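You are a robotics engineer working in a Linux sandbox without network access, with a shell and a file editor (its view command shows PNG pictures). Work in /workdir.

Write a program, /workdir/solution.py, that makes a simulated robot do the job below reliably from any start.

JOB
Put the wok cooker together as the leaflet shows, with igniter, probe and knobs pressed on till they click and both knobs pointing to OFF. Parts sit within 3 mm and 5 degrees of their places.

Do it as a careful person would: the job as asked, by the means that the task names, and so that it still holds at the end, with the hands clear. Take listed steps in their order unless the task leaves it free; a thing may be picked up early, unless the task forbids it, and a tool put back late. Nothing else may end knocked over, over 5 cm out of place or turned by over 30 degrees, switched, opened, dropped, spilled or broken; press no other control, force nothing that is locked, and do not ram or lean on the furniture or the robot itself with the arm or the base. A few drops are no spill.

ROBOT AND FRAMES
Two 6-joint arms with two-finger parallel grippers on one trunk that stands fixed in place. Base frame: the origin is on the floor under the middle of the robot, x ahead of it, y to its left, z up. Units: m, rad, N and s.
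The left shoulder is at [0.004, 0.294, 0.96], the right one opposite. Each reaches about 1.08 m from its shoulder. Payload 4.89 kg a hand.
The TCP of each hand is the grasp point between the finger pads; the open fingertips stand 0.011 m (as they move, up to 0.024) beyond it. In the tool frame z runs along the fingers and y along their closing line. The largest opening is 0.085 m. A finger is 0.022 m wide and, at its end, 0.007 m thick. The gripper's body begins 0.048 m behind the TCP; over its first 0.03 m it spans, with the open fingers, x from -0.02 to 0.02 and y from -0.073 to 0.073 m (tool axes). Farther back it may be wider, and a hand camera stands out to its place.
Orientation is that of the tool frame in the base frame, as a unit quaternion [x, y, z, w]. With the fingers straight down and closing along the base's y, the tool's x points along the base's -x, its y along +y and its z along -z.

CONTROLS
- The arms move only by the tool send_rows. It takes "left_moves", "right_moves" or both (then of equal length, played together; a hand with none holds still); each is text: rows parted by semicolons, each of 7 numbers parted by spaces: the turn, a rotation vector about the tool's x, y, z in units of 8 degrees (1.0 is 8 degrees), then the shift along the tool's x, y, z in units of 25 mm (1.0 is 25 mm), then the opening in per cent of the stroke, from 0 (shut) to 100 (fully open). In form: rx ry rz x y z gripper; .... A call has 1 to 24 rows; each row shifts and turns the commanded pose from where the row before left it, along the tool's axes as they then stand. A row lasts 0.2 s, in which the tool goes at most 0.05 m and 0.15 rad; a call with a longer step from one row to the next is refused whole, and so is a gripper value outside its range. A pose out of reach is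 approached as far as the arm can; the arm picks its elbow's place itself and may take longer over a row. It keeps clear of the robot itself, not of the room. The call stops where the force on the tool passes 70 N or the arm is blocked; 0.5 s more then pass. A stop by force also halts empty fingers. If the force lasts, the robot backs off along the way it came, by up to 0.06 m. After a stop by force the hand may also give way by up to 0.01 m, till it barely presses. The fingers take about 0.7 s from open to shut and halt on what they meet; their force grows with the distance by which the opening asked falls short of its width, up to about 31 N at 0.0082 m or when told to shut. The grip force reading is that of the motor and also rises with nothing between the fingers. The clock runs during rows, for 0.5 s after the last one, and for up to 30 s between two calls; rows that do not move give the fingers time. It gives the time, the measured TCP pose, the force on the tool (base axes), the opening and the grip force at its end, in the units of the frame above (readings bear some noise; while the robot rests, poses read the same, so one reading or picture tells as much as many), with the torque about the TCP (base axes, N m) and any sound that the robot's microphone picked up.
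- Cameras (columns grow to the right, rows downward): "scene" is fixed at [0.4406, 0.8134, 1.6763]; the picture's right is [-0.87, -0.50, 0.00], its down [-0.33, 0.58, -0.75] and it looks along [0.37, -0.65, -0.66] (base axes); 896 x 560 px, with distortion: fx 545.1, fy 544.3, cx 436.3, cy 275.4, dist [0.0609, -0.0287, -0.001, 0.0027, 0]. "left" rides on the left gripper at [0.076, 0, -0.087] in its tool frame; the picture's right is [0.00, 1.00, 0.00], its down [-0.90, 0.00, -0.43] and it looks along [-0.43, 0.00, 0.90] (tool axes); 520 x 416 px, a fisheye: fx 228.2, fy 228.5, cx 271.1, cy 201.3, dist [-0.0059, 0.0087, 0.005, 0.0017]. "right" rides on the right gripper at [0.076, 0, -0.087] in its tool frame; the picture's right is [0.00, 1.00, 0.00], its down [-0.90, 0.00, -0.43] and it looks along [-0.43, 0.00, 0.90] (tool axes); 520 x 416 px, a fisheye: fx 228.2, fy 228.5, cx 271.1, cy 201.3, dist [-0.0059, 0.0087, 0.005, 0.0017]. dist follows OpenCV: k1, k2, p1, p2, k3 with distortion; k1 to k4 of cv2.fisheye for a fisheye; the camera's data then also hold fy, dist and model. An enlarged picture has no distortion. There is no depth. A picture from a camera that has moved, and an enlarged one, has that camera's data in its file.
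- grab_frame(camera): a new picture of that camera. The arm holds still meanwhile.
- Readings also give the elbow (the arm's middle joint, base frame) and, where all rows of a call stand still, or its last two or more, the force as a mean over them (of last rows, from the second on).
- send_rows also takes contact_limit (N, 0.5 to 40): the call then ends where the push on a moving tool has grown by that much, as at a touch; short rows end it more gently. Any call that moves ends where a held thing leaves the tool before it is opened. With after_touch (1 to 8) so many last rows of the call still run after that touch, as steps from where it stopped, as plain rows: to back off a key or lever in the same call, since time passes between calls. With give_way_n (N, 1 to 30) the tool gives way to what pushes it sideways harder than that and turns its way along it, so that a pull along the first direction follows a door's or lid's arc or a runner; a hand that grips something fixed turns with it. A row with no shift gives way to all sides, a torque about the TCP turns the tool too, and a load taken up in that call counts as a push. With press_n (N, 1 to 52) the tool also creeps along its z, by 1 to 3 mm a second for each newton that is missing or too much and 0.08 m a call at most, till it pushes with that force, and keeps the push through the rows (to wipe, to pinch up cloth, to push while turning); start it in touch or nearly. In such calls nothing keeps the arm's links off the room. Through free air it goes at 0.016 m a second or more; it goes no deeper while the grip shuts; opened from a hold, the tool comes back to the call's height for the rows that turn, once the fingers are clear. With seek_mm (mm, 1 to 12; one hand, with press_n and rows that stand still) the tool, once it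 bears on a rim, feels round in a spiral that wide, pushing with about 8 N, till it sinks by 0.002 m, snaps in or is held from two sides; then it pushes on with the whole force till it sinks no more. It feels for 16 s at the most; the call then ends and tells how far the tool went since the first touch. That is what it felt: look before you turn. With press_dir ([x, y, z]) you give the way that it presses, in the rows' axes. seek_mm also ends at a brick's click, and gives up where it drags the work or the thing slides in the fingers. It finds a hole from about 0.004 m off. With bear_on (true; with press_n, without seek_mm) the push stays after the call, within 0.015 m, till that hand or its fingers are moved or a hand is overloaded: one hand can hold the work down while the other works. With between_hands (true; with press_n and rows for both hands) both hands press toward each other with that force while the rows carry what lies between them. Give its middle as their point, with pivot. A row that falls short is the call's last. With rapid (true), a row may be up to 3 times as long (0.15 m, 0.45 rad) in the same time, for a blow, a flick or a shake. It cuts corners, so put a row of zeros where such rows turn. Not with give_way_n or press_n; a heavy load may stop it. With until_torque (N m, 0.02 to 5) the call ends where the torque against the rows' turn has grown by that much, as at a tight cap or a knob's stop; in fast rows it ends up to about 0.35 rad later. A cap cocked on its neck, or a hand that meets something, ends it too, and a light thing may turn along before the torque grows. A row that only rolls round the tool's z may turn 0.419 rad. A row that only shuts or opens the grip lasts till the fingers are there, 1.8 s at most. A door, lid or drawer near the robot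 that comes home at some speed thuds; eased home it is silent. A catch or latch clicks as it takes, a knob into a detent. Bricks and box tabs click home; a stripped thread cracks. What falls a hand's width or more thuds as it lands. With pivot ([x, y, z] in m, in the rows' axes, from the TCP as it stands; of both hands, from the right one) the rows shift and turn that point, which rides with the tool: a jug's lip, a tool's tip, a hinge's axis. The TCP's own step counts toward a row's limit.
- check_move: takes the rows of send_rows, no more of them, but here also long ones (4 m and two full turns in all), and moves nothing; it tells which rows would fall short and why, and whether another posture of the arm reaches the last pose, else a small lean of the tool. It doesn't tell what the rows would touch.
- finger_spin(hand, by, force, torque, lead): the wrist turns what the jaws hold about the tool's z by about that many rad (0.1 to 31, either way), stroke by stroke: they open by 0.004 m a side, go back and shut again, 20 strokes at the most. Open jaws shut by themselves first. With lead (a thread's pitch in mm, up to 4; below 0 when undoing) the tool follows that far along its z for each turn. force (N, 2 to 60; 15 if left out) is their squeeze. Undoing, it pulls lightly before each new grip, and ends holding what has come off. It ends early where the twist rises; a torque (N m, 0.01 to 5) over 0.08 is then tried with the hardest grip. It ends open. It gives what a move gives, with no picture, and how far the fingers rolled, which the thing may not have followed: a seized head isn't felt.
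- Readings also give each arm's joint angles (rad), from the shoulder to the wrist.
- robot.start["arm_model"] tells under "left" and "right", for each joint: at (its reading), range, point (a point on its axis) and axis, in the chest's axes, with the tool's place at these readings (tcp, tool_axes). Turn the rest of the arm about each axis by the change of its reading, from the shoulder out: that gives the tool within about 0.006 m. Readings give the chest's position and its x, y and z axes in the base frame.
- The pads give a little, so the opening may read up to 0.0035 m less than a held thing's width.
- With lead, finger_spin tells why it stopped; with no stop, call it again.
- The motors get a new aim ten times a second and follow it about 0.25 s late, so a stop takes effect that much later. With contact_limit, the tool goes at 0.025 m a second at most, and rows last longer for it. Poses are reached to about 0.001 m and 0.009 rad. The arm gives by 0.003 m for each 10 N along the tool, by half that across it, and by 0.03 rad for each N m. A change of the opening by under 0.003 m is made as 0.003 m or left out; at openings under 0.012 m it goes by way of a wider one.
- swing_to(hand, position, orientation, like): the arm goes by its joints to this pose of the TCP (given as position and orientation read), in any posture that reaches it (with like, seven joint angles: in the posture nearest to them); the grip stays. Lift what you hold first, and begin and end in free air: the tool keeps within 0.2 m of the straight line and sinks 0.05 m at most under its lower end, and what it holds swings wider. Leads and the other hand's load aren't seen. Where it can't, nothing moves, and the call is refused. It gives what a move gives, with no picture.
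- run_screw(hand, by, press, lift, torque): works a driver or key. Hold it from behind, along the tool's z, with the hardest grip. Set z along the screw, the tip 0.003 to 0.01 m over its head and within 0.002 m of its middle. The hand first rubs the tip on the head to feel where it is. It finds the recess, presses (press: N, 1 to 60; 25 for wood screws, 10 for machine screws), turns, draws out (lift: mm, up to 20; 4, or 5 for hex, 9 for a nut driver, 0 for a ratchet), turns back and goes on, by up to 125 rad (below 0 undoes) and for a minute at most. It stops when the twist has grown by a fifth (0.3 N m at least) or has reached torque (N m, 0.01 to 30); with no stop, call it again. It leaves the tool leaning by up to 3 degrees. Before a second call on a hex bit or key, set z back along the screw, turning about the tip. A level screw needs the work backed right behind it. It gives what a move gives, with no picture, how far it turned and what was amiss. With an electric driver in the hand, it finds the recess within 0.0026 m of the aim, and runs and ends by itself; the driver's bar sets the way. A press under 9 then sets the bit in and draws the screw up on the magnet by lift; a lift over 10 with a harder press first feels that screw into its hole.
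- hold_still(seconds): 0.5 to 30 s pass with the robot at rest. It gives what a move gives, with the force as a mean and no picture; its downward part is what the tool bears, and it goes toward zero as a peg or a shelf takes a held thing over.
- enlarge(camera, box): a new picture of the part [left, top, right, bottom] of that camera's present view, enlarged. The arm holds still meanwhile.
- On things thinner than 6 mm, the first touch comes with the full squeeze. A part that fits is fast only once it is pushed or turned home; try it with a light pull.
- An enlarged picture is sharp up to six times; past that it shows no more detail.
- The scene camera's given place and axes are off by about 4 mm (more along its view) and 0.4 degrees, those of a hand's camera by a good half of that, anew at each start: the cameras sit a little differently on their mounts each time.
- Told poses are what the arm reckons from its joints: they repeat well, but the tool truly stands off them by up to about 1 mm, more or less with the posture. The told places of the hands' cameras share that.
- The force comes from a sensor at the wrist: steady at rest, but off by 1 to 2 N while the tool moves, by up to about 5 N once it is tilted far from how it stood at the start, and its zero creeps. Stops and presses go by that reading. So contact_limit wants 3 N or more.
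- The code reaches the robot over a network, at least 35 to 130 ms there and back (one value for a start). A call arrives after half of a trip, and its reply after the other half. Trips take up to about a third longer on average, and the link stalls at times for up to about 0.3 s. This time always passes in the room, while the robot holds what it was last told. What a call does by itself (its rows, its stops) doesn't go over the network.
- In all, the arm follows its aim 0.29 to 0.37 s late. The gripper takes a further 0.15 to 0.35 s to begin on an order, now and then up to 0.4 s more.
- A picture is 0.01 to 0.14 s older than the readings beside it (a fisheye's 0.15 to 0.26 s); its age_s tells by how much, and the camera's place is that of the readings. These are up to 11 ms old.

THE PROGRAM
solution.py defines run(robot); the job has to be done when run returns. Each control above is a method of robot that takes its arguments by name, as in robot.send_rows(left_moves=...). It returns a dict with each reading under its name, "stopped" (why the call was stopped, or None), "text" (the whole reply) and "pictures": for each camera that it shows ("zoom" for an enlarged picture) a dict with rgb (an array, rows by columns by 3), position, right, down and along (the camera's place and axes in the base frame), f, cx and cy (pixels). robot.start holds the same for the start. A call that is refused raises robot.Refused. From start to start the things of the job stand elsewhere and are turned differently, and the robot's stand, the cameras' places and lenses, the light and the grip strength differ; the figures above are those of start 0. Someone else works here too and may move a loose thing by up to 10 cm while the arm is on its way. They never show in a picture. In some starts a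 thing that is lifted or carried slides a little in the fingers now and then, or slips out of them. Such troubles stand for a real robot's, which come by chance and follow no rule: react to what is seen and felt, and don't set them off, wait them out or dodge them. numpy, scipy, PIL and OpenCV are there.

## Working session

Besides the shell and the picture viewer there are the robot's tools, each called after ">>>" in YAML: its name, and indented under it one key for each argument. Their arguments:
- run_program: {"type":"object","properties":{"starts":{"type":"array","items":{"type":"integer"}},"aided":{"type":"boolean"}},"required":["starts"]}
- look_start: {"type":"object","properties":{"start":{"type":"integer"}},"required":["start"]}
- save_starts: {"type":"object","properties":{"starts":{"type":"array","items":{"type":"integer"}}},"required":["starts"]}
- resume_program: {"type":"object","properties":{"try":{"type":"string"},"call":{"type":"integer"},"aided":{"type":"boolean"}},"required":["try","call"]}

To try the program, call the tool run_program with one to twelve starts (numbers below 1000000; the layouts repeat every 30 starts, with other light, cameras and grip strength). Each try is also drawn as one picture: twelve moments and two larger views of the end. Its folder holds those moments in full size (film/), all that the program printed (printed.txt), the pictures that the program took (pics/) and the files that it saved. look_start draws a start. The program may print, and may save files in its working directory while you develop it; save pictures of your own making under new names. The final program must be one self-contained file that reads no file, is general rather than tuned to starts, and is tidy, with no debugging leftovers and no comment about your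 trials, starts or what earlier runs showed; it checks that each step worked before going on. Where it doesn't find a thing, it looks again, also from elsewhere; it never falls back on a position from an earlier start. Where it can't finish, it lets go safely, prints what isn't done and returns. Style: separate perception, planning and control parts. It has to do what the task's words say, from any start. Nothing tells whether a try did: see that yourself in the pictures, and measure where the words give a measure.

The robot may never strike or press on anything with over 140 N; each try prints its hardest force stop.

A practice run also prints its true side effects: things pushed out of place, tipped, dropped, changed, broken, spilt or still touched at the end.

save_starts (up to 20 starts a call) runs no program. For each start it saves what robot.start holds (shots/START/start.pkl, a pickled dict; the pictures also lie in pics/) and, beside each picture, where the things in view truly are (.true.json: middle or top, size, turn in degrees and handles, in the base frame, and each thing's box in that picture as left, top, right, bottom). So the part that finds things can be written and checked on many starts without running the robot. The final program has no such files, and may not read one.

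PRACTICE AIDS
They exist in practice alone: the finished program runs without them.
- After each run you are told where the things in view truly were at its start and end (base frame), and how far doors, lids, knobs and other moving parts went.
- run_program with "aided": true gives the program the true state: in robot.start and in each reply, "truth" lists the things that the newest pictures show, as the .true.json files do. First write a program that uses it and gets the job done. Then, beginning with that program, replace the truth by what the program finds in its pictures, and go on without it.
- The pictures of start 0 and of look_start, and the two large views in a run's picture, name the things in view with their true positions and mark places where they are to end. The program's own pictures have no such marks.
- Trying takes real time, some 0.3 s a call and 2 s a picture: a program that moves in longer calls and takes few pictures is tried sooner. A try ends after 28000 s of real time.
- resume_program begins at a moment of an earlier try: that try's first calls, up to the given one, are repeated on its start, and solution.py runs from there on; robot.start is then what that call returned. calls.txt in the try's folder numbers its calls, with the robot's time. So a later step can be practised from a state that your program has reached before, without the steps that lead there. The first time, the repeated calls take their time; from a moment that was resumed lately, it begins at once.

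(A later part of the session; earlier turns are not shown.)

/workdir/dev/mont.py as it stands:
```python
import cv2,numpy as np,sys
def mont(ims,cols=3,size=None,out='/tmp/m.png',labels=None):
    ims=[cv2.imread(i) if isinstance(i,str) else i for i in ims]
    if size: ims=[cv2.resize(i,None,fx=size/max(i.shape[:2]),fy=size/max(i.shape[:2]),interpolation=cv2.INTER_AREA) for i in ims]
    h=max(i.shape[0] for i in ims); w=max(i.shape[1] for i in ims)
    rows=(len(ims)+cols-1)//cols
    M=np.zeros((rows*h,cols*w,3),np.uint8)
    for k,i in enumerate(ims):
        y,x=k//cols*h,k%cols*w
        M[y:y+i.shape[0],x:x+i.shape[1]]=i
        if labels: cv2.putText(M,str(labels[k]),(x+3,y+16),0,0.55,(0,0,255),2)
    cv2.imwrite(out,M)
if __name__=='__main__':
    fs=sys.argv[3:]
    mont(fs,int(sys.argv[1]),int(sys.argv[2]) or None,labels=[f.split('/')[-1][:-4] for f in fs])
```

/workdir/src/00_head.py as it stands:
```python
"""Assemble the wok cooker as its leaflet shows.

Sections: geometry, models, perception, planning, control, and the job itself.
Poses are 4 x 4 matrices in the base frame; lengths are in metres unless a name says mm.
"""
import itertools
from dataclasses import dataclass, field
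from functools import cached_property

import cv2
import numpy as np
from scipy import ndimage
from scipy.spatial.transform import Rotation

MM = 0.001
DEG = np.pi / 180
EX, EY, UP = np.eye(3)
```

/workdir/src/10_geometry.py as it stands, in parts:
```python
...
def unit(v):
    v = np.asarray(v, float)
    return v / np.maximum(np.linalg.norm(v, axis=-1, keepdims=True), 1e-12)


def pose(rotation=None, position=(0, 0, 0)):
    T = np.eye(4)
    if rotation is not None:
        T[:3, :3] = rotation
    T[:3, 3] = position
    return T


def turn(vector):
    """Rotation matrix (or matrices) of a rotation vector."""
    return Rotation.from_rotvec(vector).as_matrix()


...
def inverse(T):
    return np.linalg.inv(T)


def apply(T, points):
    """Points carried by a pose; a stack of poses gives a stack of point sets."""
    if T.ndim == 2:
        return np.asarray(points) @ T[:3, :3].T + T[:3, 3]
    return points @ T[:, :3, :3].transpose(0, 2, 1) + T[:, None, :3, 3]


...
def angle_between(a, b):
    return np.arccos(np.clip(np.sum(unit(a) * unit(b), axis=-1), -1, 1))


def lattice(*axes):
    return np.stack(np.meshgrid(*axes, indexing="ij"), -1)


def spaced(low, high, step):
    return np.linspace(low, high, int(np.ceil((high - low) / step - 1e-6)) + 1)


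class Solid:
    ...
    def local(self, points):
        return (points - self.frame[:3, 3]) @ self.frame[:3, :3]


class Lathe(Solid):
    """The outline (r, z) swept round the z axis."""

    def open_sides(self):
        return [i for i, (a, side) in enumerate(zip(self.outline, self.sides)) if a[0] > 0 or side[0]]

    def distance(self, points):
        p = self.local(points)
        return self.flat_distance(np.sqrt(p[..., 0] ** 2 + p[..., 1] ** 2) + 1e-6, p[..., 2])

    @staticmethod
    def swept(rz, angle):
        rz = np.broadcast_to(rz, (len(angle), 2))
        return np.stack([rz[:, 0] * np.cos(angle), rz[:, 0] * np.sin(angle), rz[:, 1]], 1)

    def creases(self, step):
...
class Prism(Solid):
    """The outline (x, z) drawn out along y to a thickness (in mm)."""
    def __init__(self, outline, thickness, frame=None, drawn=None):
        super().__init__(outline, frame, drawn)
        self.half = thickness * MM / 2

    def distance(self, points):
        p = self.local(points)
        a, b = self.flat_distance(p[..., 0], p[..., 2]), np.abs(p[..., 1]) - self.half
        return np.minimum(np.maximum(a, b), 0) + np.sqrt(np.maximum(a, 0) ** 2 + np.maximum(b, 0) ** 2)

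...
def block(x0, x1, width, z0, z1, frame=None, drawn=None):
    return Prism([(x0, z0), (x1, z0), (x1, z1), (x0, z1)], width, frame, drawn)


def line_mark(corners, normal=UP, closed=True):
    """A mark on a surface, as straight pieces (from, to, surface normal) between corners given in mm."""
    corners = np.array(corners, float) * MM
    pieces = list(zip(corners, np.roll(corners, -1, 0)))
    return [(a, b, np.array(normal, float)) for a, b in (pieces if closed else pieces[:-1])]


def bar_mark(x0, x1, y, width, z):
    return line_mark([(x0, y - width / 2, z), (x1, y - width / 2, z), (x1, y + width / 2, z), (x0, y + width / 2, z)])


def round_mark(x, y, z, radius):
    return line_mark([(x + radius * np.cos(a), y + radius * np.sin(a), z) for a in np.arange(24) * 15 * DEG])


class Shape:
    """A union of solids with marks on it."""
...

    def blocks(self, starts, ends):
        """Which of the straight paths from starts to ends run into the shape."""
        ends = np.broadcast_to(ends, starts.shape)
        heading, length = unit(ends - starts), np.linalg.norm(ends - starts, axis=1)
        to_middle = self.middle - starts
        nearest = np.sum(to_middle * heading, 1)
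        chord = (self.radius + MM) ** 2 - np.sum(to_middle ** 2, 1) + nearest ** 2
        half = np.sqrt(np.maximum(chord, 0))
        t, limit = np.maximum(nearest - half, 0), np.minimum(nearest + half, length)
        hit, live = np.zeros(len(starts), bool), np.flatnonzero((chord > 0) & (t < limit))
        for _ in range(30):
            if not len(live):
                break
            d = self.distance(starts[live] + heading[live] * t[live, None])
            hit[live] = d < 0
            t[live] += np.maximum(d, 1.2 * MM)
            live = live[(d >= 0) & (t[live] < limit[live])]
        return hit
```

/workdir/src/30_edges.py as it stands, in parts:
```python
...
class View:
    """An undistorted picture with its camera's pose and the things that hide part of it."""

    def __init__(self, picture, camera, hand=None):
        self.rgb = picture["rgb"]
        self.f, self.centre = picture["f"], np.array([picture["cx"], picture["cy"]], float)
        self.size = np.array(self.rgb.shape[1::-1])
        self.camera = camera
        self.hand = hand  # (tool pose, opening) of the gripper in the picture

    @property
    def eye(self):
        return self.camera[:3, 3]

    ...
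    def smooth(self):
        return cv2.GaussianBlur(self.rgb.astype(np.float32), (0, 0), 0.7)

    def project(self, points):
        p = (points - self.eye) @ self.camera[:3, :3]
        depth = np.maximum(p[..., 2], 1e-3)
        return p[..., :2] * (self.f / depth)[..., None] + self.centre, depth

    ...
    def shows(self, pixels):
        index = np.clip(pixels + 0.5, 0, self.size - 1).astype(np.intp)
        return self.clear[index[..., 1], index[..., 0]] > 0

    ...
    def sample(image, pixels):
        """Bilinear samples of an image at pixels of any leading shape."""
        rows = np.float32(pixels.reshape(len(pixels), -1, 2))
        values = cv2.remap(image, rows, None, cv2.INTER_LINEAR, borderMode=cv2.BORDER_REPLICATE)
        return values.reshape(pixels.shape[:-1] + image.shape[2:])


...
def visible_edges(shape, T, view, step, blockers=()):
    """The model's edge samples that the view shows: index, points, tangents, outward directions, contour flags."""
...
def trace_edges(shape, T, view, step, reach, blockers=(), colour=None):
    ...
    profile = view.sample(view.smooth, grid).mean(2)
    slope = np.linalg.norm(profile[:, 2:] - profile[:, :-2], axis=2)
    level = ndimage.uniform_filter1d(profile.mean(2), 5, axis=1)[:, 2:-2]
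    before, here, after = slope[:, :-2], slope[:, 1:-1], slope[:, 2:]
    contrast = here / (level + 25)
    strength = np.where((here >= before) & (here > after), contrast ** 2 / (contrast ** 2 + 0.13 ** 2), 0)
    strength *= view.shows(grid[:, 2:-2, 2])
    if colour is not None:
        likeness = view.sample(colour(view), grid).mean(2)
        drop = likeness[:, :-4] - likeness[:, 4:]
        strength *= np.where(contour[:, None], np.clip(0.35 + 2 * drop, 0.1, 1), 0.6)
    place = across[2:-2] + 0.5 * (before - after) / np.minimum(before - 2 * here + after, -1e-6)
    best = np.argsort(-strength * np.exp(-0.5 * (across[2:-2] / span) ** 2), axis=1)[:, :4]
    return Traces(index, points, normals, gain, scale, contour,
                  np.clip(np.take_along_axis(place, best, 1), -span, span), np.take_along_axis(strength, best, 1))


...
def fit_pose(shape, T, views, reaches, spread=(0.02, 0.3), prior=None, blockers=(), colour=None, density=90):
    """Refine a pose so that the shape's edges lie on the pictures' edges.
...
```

```bash
cd /workdir && python3 - <<'E'
s=open('src/10_geometry.py').read()
a=s.index('    def blocks(self, starts, ends):')
s=s[:a]+'''    def blocks(self, starts, end):
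        """Which of the straight paths from starts to the end run into the shape."""
        heading, length = unit(end - starts), np.linalg.norm(end - starts, axis=1)
        hit = np.zeros(len(starts), bool)
        for solid in self.solids:
            t, limit = solid.crossing(starts, heading)
            t, limit = np.maximum(t, 0), np.minimum(limit, length)
            live = np.flatnonzero((t < limit) & ~hit)
            while len(live):
                d = solid.distance(starts[live] + heading[live] * t[live, None])
                hit[live] = d < 0
                t[live] += np.maximum(d, 1.5 * MM)
                live = live[(d >= 0) & (t[live] < limit[live])]
        return hit


'''
s=s.replace('''        return (points - self.frame[:3, 3]) @ self.frame[:3, :3]
''','''        return (points - self.frame[:3, 3]) @ self.frame[:3, :3]

    def crossing(self, starts, heading):
        """How far rays run till they enter and till they leave the solid's bounding box."""
        ends = (self.box[:, None] - self.local(starts)) / (heading @ self.frame[:3, :3] + 1e-12)
        return ends.min(0).max(1), ends.max(0).min(1)
''')
s=s.replace('''    """The outline (r, z) swept round the z axis."""
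''','''    """The outline (r, z) swept round the z axis."""

    @cached_property
    def box(self):
        (_, bottom), (radius, top) = self.outline.min(0), self.outline.max(0)
        return np.array([(-radius, -radius, bottom), (radius, radius, top)])
''')
s=s.replace('''        self.half = thickness * MM / 2
''','''        self.half = thickness * MM / 2
        self.box = np.insert([self.outline.min(0), self.outline.max(0)], 1, [-self.half, self.half], axis=1)
''')
open('src/10_geometry.py','w').write(s)
E
cat > src/20_models.py <<'E'
# ======================================================================================
# Models: the gripper, the cooker and its parts (outlines in mm)
# ======================================================================================

STROKE = 85.3 * MM
DOWN = np.diag([-1.0, 1.0, -1.0])  # fingers straight down, camera towards the robot


def fingertip(opening):
    """How far the fingertips stand beyond the TCP; they swing on parallel links."""
    return np.sqrt((57.15 * MM) ** 2 - (opening / 2 - 6 * MM) ** 2) - 32.75 * MM


def finger_corners(opening):
    """Convex pieces, as corners in the tool frame, that hide things from the hand's own camera."""
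    h, tip = opening / 2 / MM, fingertip(opening) / MM
    pieces = [lattice([-20, 20], [-26, 26], [-75, -50])]
    for side in (-1, 1):
        knuckle = lattice([-17, 17], [side * (h + 2), side * (h + 34)], [tip - 57, tip - 38])
        pieces += [lattice([-11, 11], [side * h, side * (h + 6.5)], [tip - 38, tip - 1]),
                   lattice([-8, 8], [side * h, side * (h + 13)], [tip - 43, tip - 7]),
                   np.vstack([knuckle, lattice([-20, 20], [side * 5, side * 75], [-80, -75])])]
    return [piece.reshape(-1, 3) * MM for piece in pieces]


@lru_cache(None)
def hand_spheres(opening):
    """Spheres (x, y, z, radius, clearance wished for) in the tool frame that cover the gripper and its camera."""
    h, tip = opening / 2 / MM, fingertip(opening) / MM
    groups = [([0], [-20, 0, 20], [-68, -90], [21], [8]),
              ([0], [0], [-112, -140, -170, -200], [42], [15]),
              ([-45], [-8, 8], [-95, -112], [16], [12]),
              ([78], [-8, 8], [-98], [23], [12]),
              ([52], [0], [-115], [18], [12])]
    for side in (-1, 1):
        pad = [side * (h + 3.25)]
        groups += [([-2.5, 2.5], pad, [tip - 3.25], [3.25], [3]),
                   ([-6.9, 6.9], pad, [tip - 4.1], [3.25], [3]),
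                   ([-7.75, 0, 7.75], pad, tip - np.arange(8.5, 37, 5.2), [3.25], [3]),
                   ([-2.5, 2.5], [side * (h + 6.7)], tip - np.arange(13, 40, 8), [6], [3]),
                   ([-8, 8], [side * (h + 10), side * (h + 24)], [tip - 48], [9.5], [5]),
                   ([-9, 9], [side * (h / 2 + 11), side * (0.7 * h + 32)], [tip / 2 - 61], [11], [6]),
                   ([-8, 8], [side * (0.4 * h + 44)], [-86], [13], [8])]
    return np.vstack([lattice(*group).reshape(-1, 5) for group in groups]) * MM


class Wire(Shape):
    """Marks alone."""
    middle, radius = np.zeros(3), 0.05


def open_hand_sights():
    """Edges of the open gripper that its camera always sees, in the tool frame."""
    marks = []
    for s in (-1, 1):
        lines = [[(11, 44.13, 3), (11, 44.13, -26.17), (11, 49.23, -26.17), (11, 49.23, 3)],
                 [(11, 44.13, -26.17), (7, 44.13, -26.17)], [(-11, 42.63, -25), (-11, 42.63, 1)],
                 [(4, 42.63, 11.25), (-3, 42.63, 11.25)],
                 [(9, 1, -49.42), (9, 8, -47.53), (9, 15.7, -47.53), (9, 15.7, -50.5)]]
        for line in lines:
            marks += line_mark(np.array(line) * (1, s, 1), unit((1, 0, -1)), closed=False)
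    return Wire([], marks)


def on_cooker(x=0.0, y=0.0, z=0.0, yaw=0.0):
    """A pose in the cooker's frame (mm, degrees): origin on its top under the burner, x away from the knobs."""
    return pose(turn(UP * yaw * DEG), np.array([x, y, z]) * MM)


COOKER_HEIGHT = 60 * MM
PIN_Y, STEP_Z, STEM_X, STEM_Y, SOCKET_R = 28.5, 18.2, -152.1, 40.2, 116.2
SOCKET_YAWS = (45, -45, 135, -135)


def cooker_shape():
    solids = [block(-178, 121, 249, -60, 0, drawn=[2, 3]),
              Lathe([(0, 0), (50, 0), (50, 11.2), (48, 13.2), (37.5, 13.2), (37.5, STEP_Z - 2), (35.5, STEP_Z),
                     (11, STEP_Z), (11, 28.7), (9.5, 30.2), (0, 30.2)])]
    marks = []
    for s in (-1, 1):
        solids += [Lathe([(0, STEP_Z), (2.1, STEP_Z), (2.1, 29.7), (1.4, 30.4), (0, 30.4)],
                         on_cooker(0, s * PIN_Y), drawn=[1, 2]),
                   Lathe([(0, 0), (3, 0), (3, 14.8), (2.1, 15.7), (0, 15.7)],
                         on_cooker(STEM_X, s * STEM_Y), drawn=[1, 2])]
        marks += round_mark(0, s * PIN_Y, STEP_Z, 6) + bar_mark(-131.4, -124.4, s * STEM_Y, 3, 0.2)
    solids += [block(SOCKET_R - 25.6, SOCKET_R + 25.6, 27.1, 0, 10.5, on_cooker(yaw=yaw)) for yaw in SOCKET_YAWS]
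    return Shape(solids, marks)


COOKER = cooker_shape()
PLUG = Shape([Lathe([(2.2, 0), (7, 0), (7, 19.7), (2.7, 22.8), (1.2, 22.8), (1.2, 27.7), (0, 27.7), (0, 13), (2.2, 13)],
                    drawn=range(6))])
BOWL = Shape([Lathe([(50.8, 0), (86, 0), (86, 15.7), (82.9, 15.7), (82.9, 5.5), (50.8, 2.2)])])
BRASS_CROWN = Shape([Lathe([(11.6, 0), (19, 0), (19, 21.6), (11.6, 21.6)])])
GREY_CROWN = Shape([Lathe([(38.2, 0), (57, 0), (57, 19.6), (38.2, 19.6)])])
CAP = Shape([Lathe([(0, 0), (11, 0), (11, 6.8), (19.5, 6.8), (19.5, 13.8), (10, 15.7), (0, 16)], drawn=[1, 3, 4])])
RING = Shape([Lathe([(58, 0), (61.4, 0), (61.4, 11.6), (40, 11.6), (40, 6.3), (58, 6.3)], drawn=[1, 2, 3, 4])])
SUPPORT = Shape([block(-22, 22, 20, 0, 13.5),
                 Prism([(-18, 13.5), (12, 13.5), (18, 45.5), (66, 48.5), (66, 54.5), (0, 63.6), (-10, 63.6)], 12)])
KNOB = Shape([Lathe([(0, 0), (19, 0), (19, 7.5), (0, 7.5)]), block(-17.7, 17.7, 13.7, 7.5, 23.8)],
             bar_mark(0, 17.2, 0, 4, 24.1))


E
sed -i 's/^from functools import cached_property/from functools import cached_property, lru_cache/' src/00_head.py
cat > dev/env.py <<'E'
"""load all src files + helpers for offline work"""
import sys,pickle,glob,time,json; sys.path.insert(0,'/workdir/dev')
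from mont import mont
for _f in sorted(glob.glob('/workdir/src/*.py')): exec(compile(open(_f).read(),_f,'exec'))
np.set_printoptions(linewidth=200,suppress=True)
def campose(p):
    R=np.stack([p['right'],p['down'],p['along']],1); u,_,v=np.linalg.svd(R); return pose(u@v,p['position'])
def overlay(shape,T,view,step=0.0015,col=(0,0,255),im=None):
    if im is None: im=np.ascontiguousarray(view.rgb[...,::-1])
    i,P,t,o,c=visible_edges(shape,T,view,step)
    for u in view.project(P)[0]: cv2.circle(im,(int(u[0]*16),int(u[1]*16)),10,col,-1,cv2.LINE_AA,4)
    return im
gam=lambda a,g=0.65:np.uint8(255*(a/255.)**g)
SURVEY=(4,5,6,7,10,11,13,14,17,20,25,27)
def survey(s):
    L=pickle.load(open(f'/workdir/runs/007_start{s}/log.pkl','rb'))
    mount={L[i]['side']:calibrate_mount(L[i]['pic'],inverse(L[i]['T'])@campose(L[i]['pic'])) for i in (1,10)}
    told={L[i]['side']:inverse(L[i]['T'])@campose(L[i]['pic']) for i in (1,10)}
    V=[]
    for l in L:
        tool=campose(l['pic'])@inverse(told[l['side']])
        V.append(View(l['pic'],tool@mount[l['side']],(tool,STROKE)))
    seen={}
    for l in L:
        for t in l.get('truth') or []:
            if 'centre' in t: seen[(t['name'],tuple(t['centre']))]=t
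    return V,list(seen.values())
E
cat >> src/30_edges.py <<'E'
def calibrate_mount(picture, told_mount):
    """The camera's true pose on its hand, from a picture of the open fingers; None if they cannot be made out."""
    sights, view = open_hand_sights(), View(picture, told_mount)

    def fit_from(T, reaches):
        return fit_pose(sights, T, [view], np.array(reaches) * MM, (4 * MM, 0.005), np.eye(4), density=240)

    rough = [fit_from(pose(None, np.array(offset) * MM), (4, 2.5, 1.2))
             for offset in itertools.product((-4, 0, 4), (-2.5, 2.5), (-4, 0, 4))]
    best = fit_from(max(rough, key=lambda fit: fit.support).pose, (1, 0.7, 0.5))
    return inverse(best.pose) @ told_mount if best.support > 0.6 else None


E
cat > /tmp/c.py <<'E'
exec(open('/workdir/dev/env.py').read())
def P(x,y,z=0.912,yaw=0): return pose(turn([0,0,yaw*DEG]),[x,y,z])
errs={}; cols={}
for s in SURVEY:
    t0=time.time(); V,tr=survey(s); t1=time.time()
    for t in tr:
        n=t['name']
        if t.get('tilt',1)>0 and not('igniter' in n or 'probe' in n): continue
        x,y,z=t['centre']; z0=t['foot_top_z'][0]; o=None
        if 'body' in n: o=(COOKER,P(x,y,.96,t['yaw']+90)@pose(None,[.0168,0,0]),[0,2])
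        if 'bowl' in n: o=(BOWL,P(x,y,z0),[3,4,5])
        if 'grey' in n: o=(GREY_CROWN,P(x,y,z0),[3,4,5])
        if 'brass' in n: o=(BRASS_CROWN,P(x,y,z0),[3,4,5])
        if 'flame ring' in n: o=(RING,P(x,y,z0),[6,7,8,9])
        if 'cap' in n: o=(CAP,P(x,y,z0),[6,7,8,9])
        if 'knob' in n: o=(KNOB,P(x,y,z0,t['yaw']+90),[6,7,8,9])
        if 'support' in n: o=(SUPPORT,P(x,y,z0,t['yaw']+180)@pose(None,[-.022,0,0]),[6,7,8,9])
        if 'igniter' in n or 'probe' in n: o=(PLUG,P(x,y,z,t['yaw']+180)@pose(turn([0,np.pi/2,0]))@pose(None,[0,0,-0.014]),[3,4,5])
        if o is None: continue
        sh,T,idx=o; t2=time.time()
        f=fit_pose(sh,T,[V[i] for i in idx],(.004,.002,.001))
        errs.setdefault(n,[]).append(np.r_[(apply(f.pose,sh.middle)-apply(T,sh.middle))*1000,angle_between(f.pose[:3,2],T[:3,2])/DEG,f.support,f.contour,time.time()-t2])
print(t1-t0)
for n,e in errs.items(): e=np.array(e); print(n[:14].ljust(14),len(e),'mean',e.mean(0).round(2),'sd',e.std(0)[:4].round(2),'min',e.min(0)[4:6].round(2))
E
python3 /tmp/c.py
```

```text
0.2416532039642334
wok cooker bod 12 mean [ 0.06 -0.17 -0.65  0.42  0.61  0.65  0.04] sd [0.93 0.97 0.5  0.14] min [0.56 0.61]
drip bowl      12 mean [-0.19 -0.11 -0.98  0.37  0.62  0.64  0.03] sd [0.67 1.02 0.65 0.23] min [0.58 0.56]
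small brass cr 10 mean [ 0.16 -0.46 -0.45  1.47  0.78  0.77  0.02] sd [1.15 1.1  0.68 0.46] min [0.74 0.7 ]
black flame ri 12 mean [ 0.29 -0.5  -0.46  0.44  0.68  0.66  0.03] sd [0.66 1.04 0.61 0.28] min [0.62 0.6 ]
black flame ca 10 mean [ 0.42 -0.7  -0.1   1.8   0.78  0.81  0.02] sd [0.8  1.04 0.49 0.63] min [0.68 0.71]
wok support fi 37 mean [ 0.36 -0.39  0.26  0.29  0.67  0.77  0.02] sd [0.78 0.95 0.72 0.16] min [0.54 0.66]
white igniter  12 mean [-0.5   0.93 -0.05 10.16  0.6   0.62  0.01] sd [0.81 2.1  2.34 4.76] min [0.27 0.19]
copper flame p 12 mean [ 0.83  0.47  0.07 10.76  0.51  0.51  0.01] sd [1.03 1.71 1.85 6.16] min [0.24 0.2 ]
black gas knob 20 mean [ 0.44 -0.5  -0.58  2.5   0.63  0.64  0.02] sd [0.68 0.95 0.53 0.37] min [0.55 0.55]
large grey cro 11 mean [-0.34 -0.13 -0.32  0.48  0.7   0.67  0.02] sd [0.89 0.94 0.59 0.17] min [0.61 0.6 ]
```

```bash
cd /workdir && cat > /tmp/c.py <<'E'
exec(open('/workdir/dev/env.py').read())
ims=[];ims2=[]
for s in SURVEY:
    V,tr=survey(s)
    ims.append(V[7+s%3].rgb[...,::-1]); ims2.append(V[3+s%3].rgb[...,::-1])
mont(ims,4,350,labels=SURVEY); mont(ims2,4,350,labels=SURVEY,out='/tmp/m2.png')
E
python3 /tmp/c.py
```

```text
(no output)
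```

View /tmp/m.png

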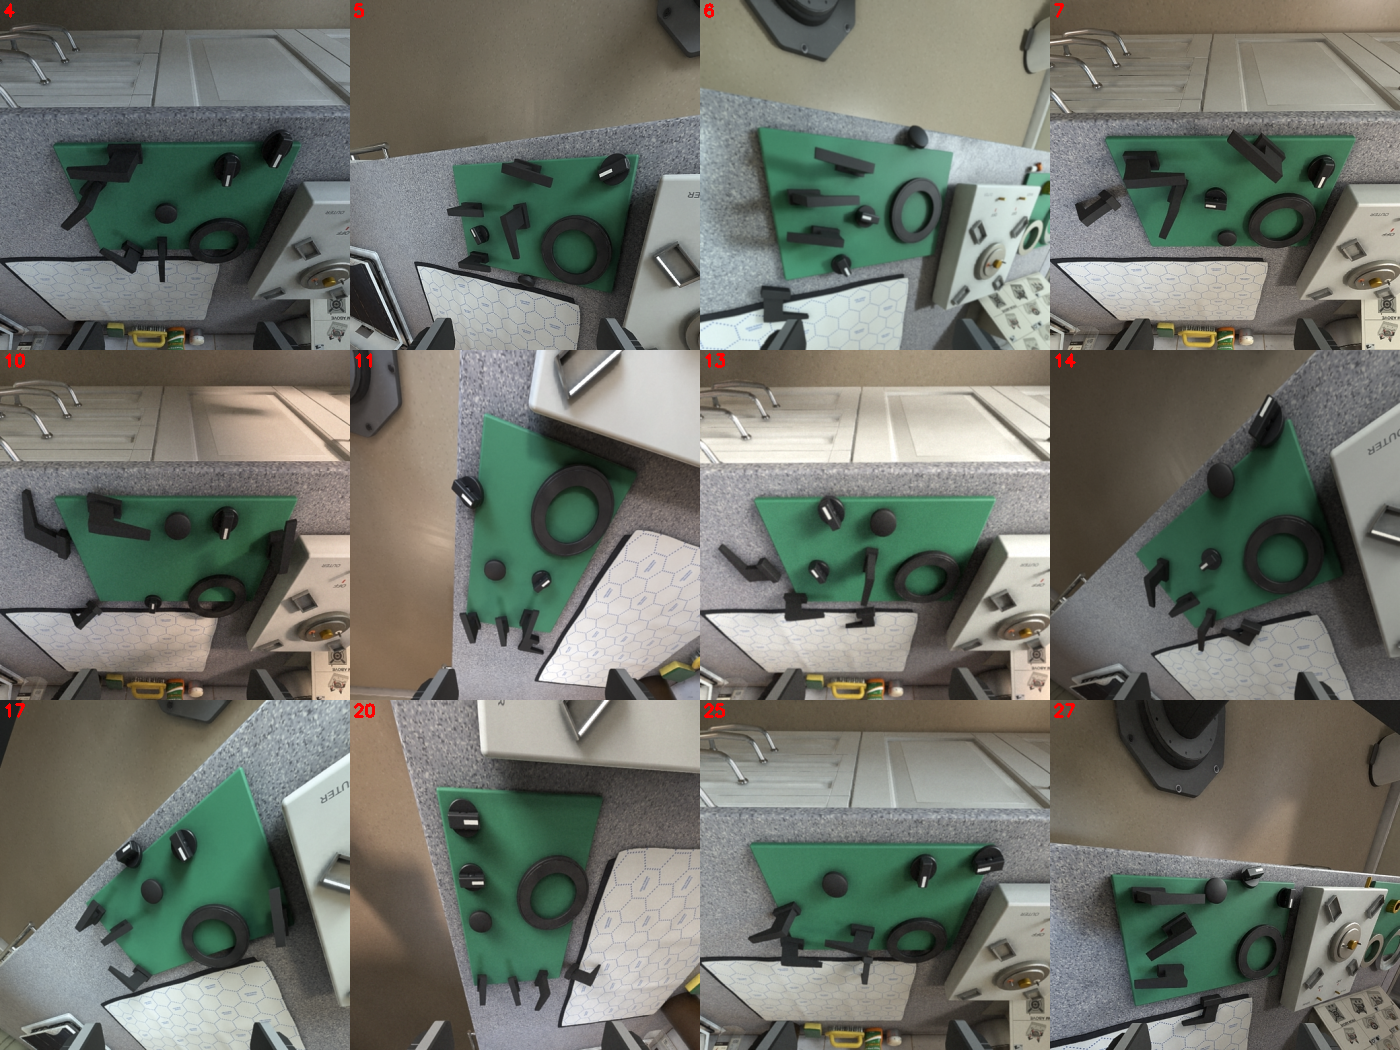

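View /tmp/m2.png

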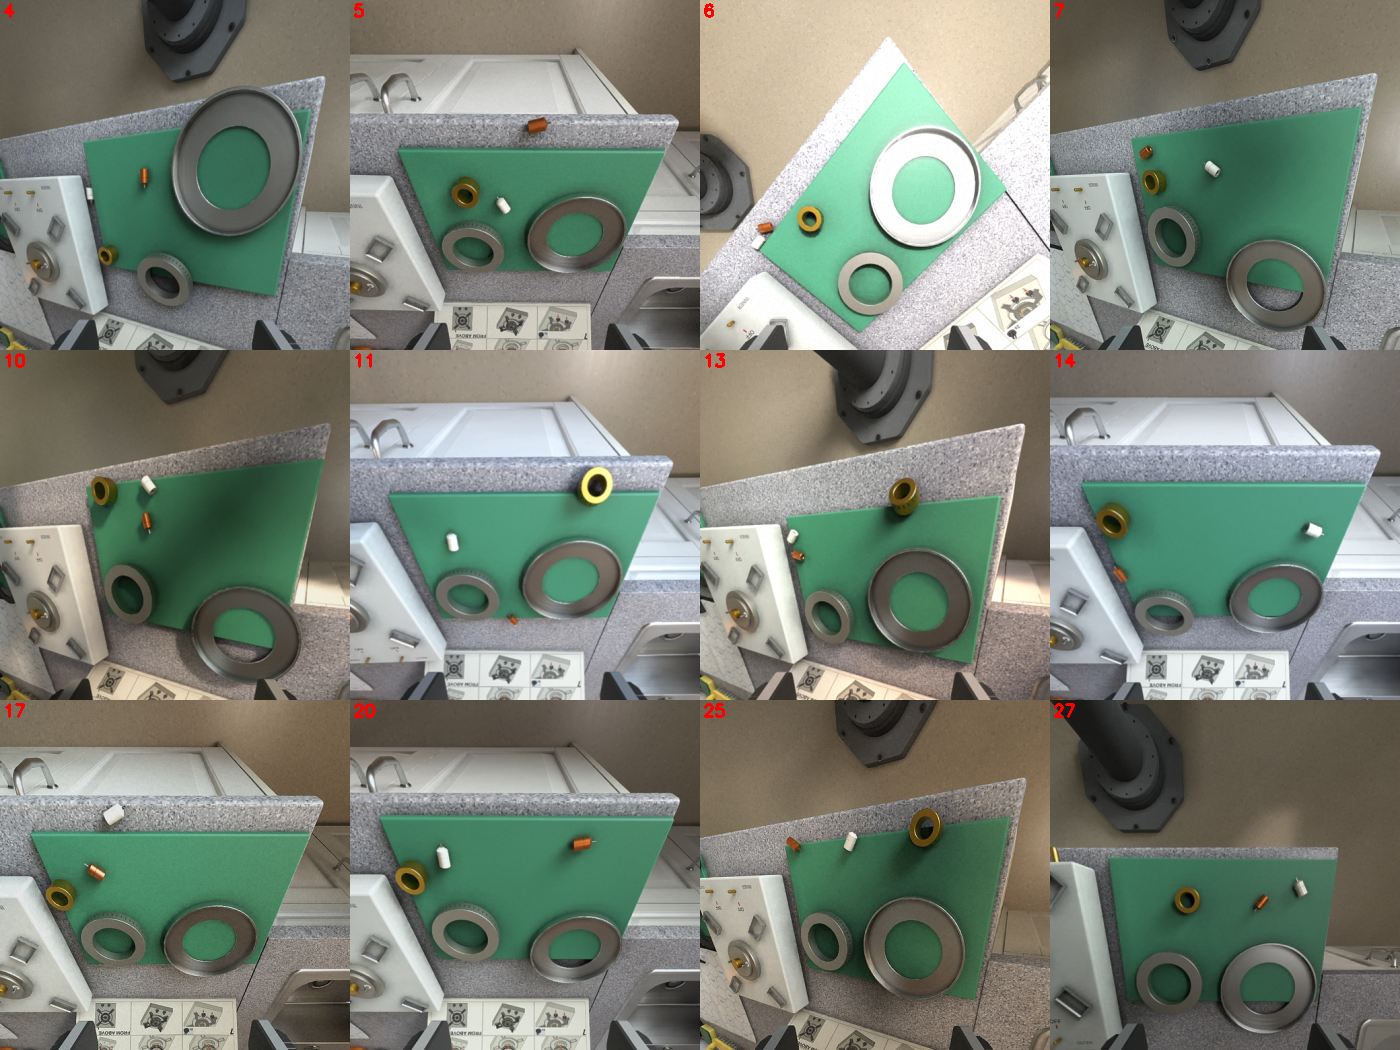

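```bash
cd /workdir && cat > /tmp/c.py <<'E'
exec(open('/workdir/dev/env.py').read())
def P(x,y,z=0.912,yaw=0): return pose(turn([0,0,yaw*DEG]),[x,y,z])
st={}
for s in SURVEY:
    V,tr=survey(s)
    for t in tr:
        n=t['name']
        if t.get('tilt',1)>0 and not('igniter' in n or 'probe' in n): continue
        x,y,z=t['centre']; z0=t['foot_top_z'][0]; o=None
        if 'brass' in n: o=(BRASS_CROWN,P(x,y,z0),[3,4,5])
        if 'flame ring' in n: o=(RING,P(x,y,z0),[6,7,8,9])
        if 'cap' in n: o=(CAP,P(x,y,z0),[6,7,8,9])
        if 'knob' in n: o=(KNOB,P(x,y,z0,t['yaw']+90),[6,7,8,9])
        if 'support' in n: o=(SUPPORT,P(x,y,z0,t['yaw']+180)@pose(None,[-.022,0,0]),[6,7,8,9])
        if 'igniter' in n or 'probe' in n: o=(PLUG,P(x,y,z,t['yaw']+180)@pose(turn([0,np.pi/2,0]))@pose(None,[0,0,-0.014]),[3,4,5])
        if o is None: continue
        sh,T,idx=o
        g=lattice(*[spaced(a,b,.002) for a,b in zip(*sh.bounds)]).reshape(-1,3); g=g[sh.distance(g)<(-.002 if sh is not PLUG else -.0022)]
        if sh is PLUG: g=np.array([T[:3,:3].T@(np.array(t['centre'])+d-T[:3,3]) for d in np.random.randn(30,3)*.0012])
        for i in idx:
            v=V[i]; im=v.smooth; u=v.project(apply(T,g))[0]; u=u[v.shows(u)]
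            if not len(u): continue
            c=v.sample(im,u); gr=(im[...,1]-im[...,0])/(im[...,1]+im[...,0]+20)
            ref=np.median(im[...,1][gr>.2]); ref2=np.percentile(im.max(2),60)
            st.setdefault(n[:12],[]).append(np.c_[c,c.max(1)/ref,c.max(1)/ref2,(c[:,1]-c[:,0])/(c[:,1]+c[:,0]+20),(c[:,0]-c[:,2])/(c[:,2]+c[:,0]+20)][::max(1,len(c)//50)])
            b=im[gr>.2]; c=b[::len(b)//50]
            st.setdefault('board',[]).append(np.c_[c,c.max(1)/ref,c.max(1)/ref2,(c[:,1]-c[:,0])/(c[:,1]+c[:,0]+20),(c[:,0]-c[:,2])/(c[:,2]+c[:,0]+20)])
    for t in tr:
        if 'small dry' in t['name']:
            for i in (6,7,8,9):
                v=V[i]; im=v.smooth; g=np.array(t['centre'])+np.c_[np.full(50,-.125),np.linspace(-.2,.2,50),np.full(50,-.006)]; u=v.project(g)[0]; u=u[v.shows(u)]
                c=v.sample(im,u); gr=(im[...,1]-im[...,0])/(im[...,1]+im[...,0]+20); ref=np.median(im[...,1][gr>.2]); ref2=np.percentile(im.max(2),60)
                st.setdefault('counter',[]).append(np.c_[c,c.max(1)/ref,c.max(1)/ref2,(c[:,1]-c[:,0])/(c[:,1]+c[:,0]+20),(c[:,0]-c[:,2])/(c[:,2]+c[:,0]+20)])
for n,a in st.items():
    a=np.vstack(a); q=np.percentile(a,[3,20,50,80,97],axis=0)
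    print(n.ljust(12),'V',np.percentile(a[:,:3].max(1),[3,50,97]).round(),'v/board',q[:,3].round(2),'v/p60',q[:,4].round(2),'g-r',q[:,5].round(2),'r-b',q[:,6].round(2))
E
python3 /tmp/c.py
```

```text
small brass  V [ 30.  89. 203.] v/board [0.27 0.48 0.71 0.97 1.41] v/p60 [0.24 0.44 0.67 0.9  1.28] g-r [-0.14 -0.11 -0.06  0.05  0.15] r-b [0.19 0.34 0.46 0.54 0.6 ]
board        V [ 39. 105. 156.] v/board [0.41 0.81 1.   1.11 1.24] v/p60 [0.34 0.66 0.84 0.97 1.11] g-r [0.21 0.23 0.26 0.29 0.31] r-b [-0.21 -0.17 -0.15 -0.12 -0.08]
black flame  V [24. 46. 83.] v/board [0.29 0.37 0.44 0.54 0.81] v/p60 [0.23 0.3  0.36 0.46 0.7 ] g-r [-0.03 -0.02 -0.    0.02  0.04] r-b [-0.05 -0.02  0.01  0.03  0.05]
wok support  V [15. 40. 66.] v/board [0.17 0.29 0.4  0.49 0.6 ] v/p60 [0.14 0.23 0.32 0.41 0.51] g-r [-0.02  0.    0.02  0.04  0.07] r-b [-0.07 -0.04 -0.01  0.01  0.05]
white ignite V [155. 233. 255.] v/board [1.25 1.62 1.82 2.02 2.59] v/p60 [1.13 1.52 1.69 1.86 2.07] g-r [-0.02 -0.01 -0.    0.01  0.02] r-b [-0.01 -0.    0.02  0.05  0.08]
copper flame V [ 79. 156. 235.] v/board [0.76 0.99 1.18 1.55 1.93] v/p60 [0.74 0.88 1.09 1.46 1.89] g-r [-0.31 -0.3  -0.28 -0.25 -0.16] r-b [0.34 0.51 0.56 0.6  0.63]
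black gas kn V [  8.  45. 205.] v/board [0.09 0.26 0.44 0.75 1.97] v/p60 [0.08 0.21 0.35 0.62 1.64] g-r [-0.03 -0.01  0.01  0.04  0.12] r-b [-0.09 -0.04 -0.    0.03  0.06]
counter      V [ 50. 132. 176.] v/board [0.47 1.12 1.27 1.41 1.62] v/p60 [0.4  0.9  1.03 1.18 1.37] g-r [-0.05 -0.01  0.    0.02  0.04] r-b [-0.06 -0.04 -0.01  0.01  0.14]
```

```bash
cd /workdir && cat > src/25_colours.py <<'E'
# ======================================================================================
# Perception: colours
# ======================================================================================

def ramp(value, low, high):
    return np.clip((value - low) / (high - low), 0, 1)


def lead(view, a, b):
    """By what share colour channel a leads channel b."""
    first, second = view.smooth[..., a], view.smooth[..., b]
    return (first - second) / (first + second + 20)


def green(view):
    return ramp(lead(view, 1, 0), 0.10, 0.18) * ramp(lead(view, 1, 2), 0.0, 0.05)


def copper(view):
    return ramp(lead(view, 0, 1), 0.13, 0.21) * ramp(lead(view, 0, 2), 0.2, 0.32)


def brass(view):
    return ramp(lead(view, 1, 2), 0.15, 0.28) * ramp(lead(view, 1, 0), 0.2, 0.12) * ramp(lead(view, 0, 1), 0.22, 0.16)


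def white(view):
    level = min(view.level, 165)
    return ramp(view.smooth.min(2) / level, 1.0, 1.35) * ramp(view.speckle, 0.06, 0.03)


def black(view):
    dark = ramp(view.smooth.max(2) / view.level, 0.8, 0.5) * ramp(view.speckle, 0.06, 0.03)
    return dark * ramp(lead(view, 1, 0), 0.17, 0.09) * ramp(lead(view, 0, 2), 0.2, 0.1)


E
python3 - <<'E'
s=open('/workdir/src/30_edges.py').read()
s=s.replace('''    def project(self, points):''','''    @cached_property
    def level(self):
        """The picture's usual brightness."""
        return np.percentile(self.smooth.max(2), 60)

    @cached_property
    def speckle(self):
        """Relative roughness of the smoothest patch that each pixel belongs to: high on the counter."""
        grey = self.smooth.mean(2)
        mean = cv2.blur(grey, (5, 5))
        spread = np.sqrt(np.maximum(cv2.blur(grey * grey, (5, 5)) - mean * mean, 0))
        return cv2.erode(spread / (mean + 20), np.ones((7, 7), np.uint8))

    def likeness(self, colour):
        if colour not in self.maps:
            self.maps[colour] = colour(self).astype(np.float32)
        return self.maps[colour]

    def project(self, points):''')
s=s.replace('''in the picture

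    @property''','''in the picture
        self.maps = {}

    @property''')
s=s.replace('view.sample(colour(view), grid)','view.sample(view.likeness(colour), grid)')
open('/workdir/src/30_edges.py','w').write(s)
E
cat > /tmp/c.py <<'E'
exec(open('/workdir/dev/env.py').read())
ims=[]
for s in (4,6,10,13):
    V,tr=survey(s)
    for i in (6,7):
        v=V[i]; ims.append(np.uint8(255*np.dstack([black(v),ramp(v.speckle,0,.1)*.6,white(v)])))
    for i in (3,4):
        v=V[i]; ims.append(np.uint8(255*np.dstack([white(v),np.maximum(brass(v),green(v)*.3),copper(v)])))
mont(ims,4,330)
E
python3 /tmp/c.py
```

```text
(no output)
```

View /tmp/m.png

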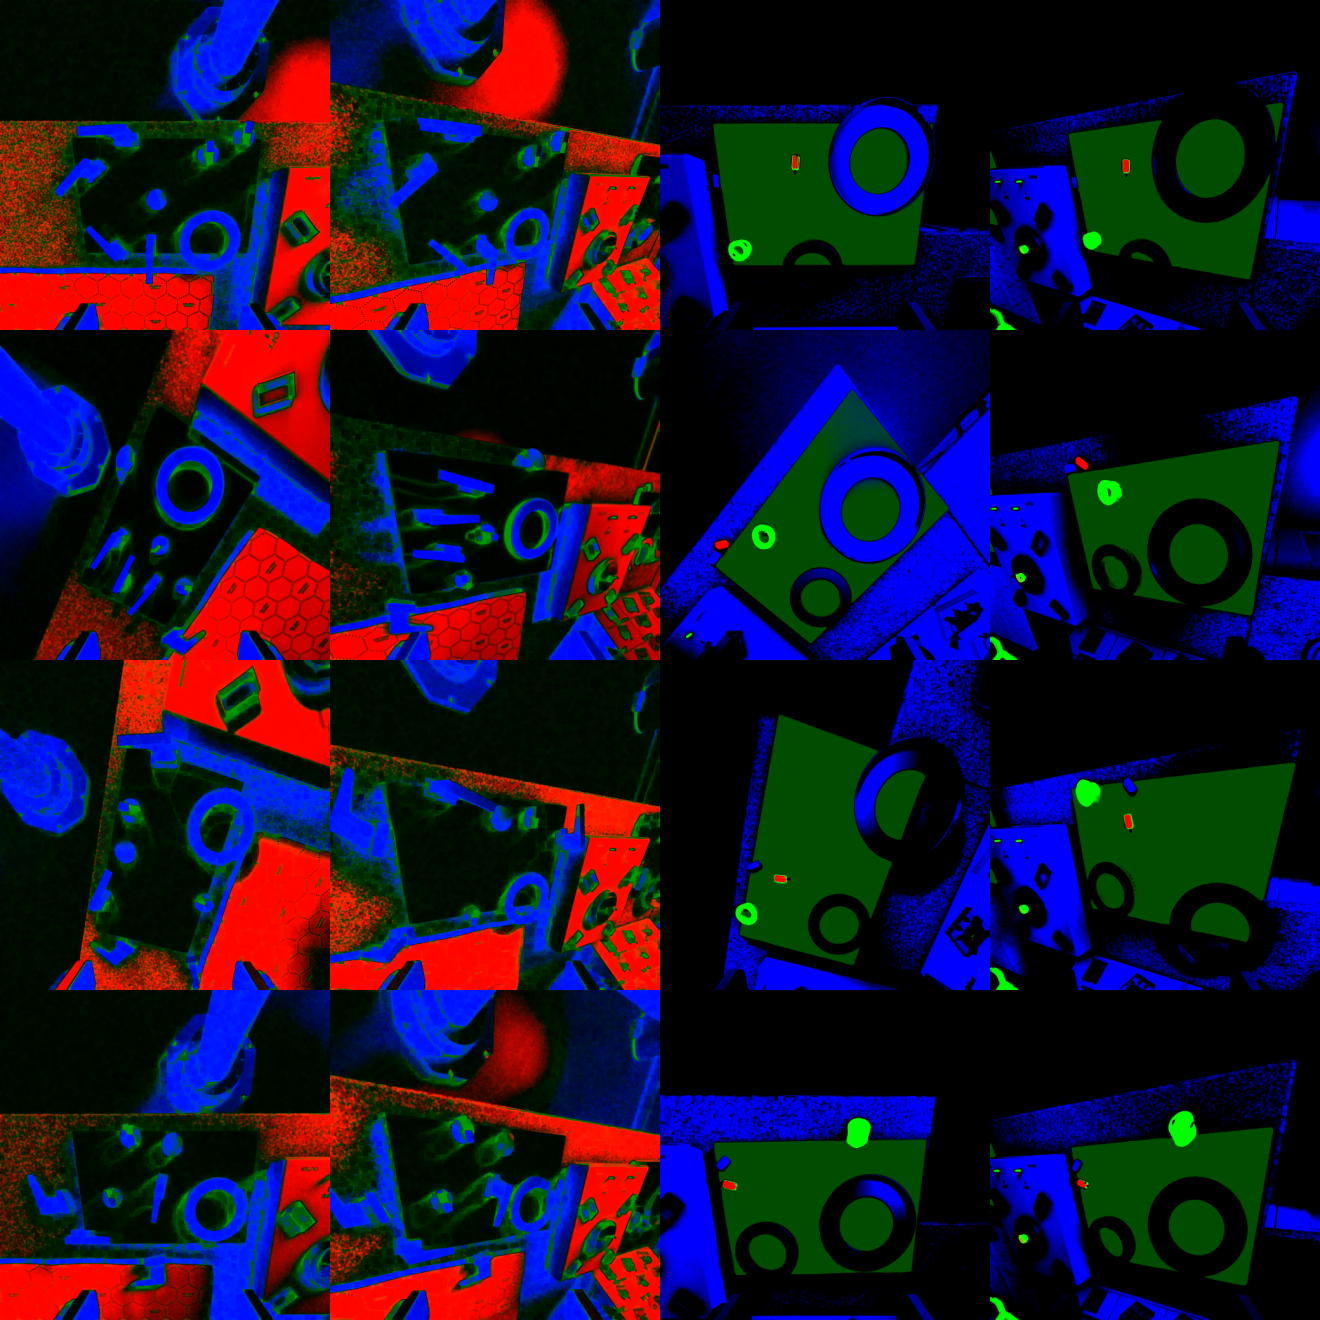

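```bash
cd /workdir && python3 - <<'E'
s=open('/workdir/src/30_edges.py').read()
a=s.index('    @cached_property\n    def speckle'); b=s.index('    def likeness')
s=s[:a]+'''    def surroundings(self, image, operation, width):
        """The image with all that is narrower than width (m) closed or opened away."""
        size = int(np.clip(width * self.f / self.distance, 5, 301)) | 1
        return cv2.morphologyEx(cv2.medianBlur(image, 3), operation, np.ones((size, size), np.uint8))

'''+s[b:]
s=s.replace('def __init__(self, picture, camera, hand=None):','def __init__(self, picture, camera, hand=None, distance=0.2):')
s=s.replace('''        self.maps = {}
''','''        self.distance = distance  # to what is looked at
        self.maps = {}
''')
open('/workdir/src/30_edges.py','w').write(s)
s=open('/workdir/src/25_colours.py').read()
a=s.index('def white')
s=s[:a]+'''def white(view):
    value = view.smooth.min(2)
    around = view.surroundings(value, cv2.MORPH_OPEN, 0.035)
    return ramp(value / min(view.level, 165), 0.85, 1.35) * (0.3 + 0.7 * ramp(value / (around + 10), 1.1, 1.5))


def black(view):
    value = view.smooth.max(2)
    around = view.surroundings(value, cv2.MORPH_CLOSE, 0.07)
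    dark = ramp(value / view.level, 1.0, 0.6) * ramp(value / (around + 1), 0.9, 0.5)
    return dark * ramp(lead(view, 1, 0), 0.17, 0.09) * ramp(lead(view, 0, 2), 0.2, 0.1)


'''
open('/workdir/src/25_colours.py','w').write(s)
s=open('/workdir/dev/env.py').read()
s=s.replace("(tool,STROKE)))","(tool,STROKE),0.4))")
open('/workdir/dev/env.py','w').write(s)
E
sed -i 's/ramp(v.speckle,0,.1)\*.6/green(v)*.3/; s/(4,6,10,13)/(4,6,10)/' /tmp/c.py; python3 /tmp/c.py
```

```text
(no output)
```

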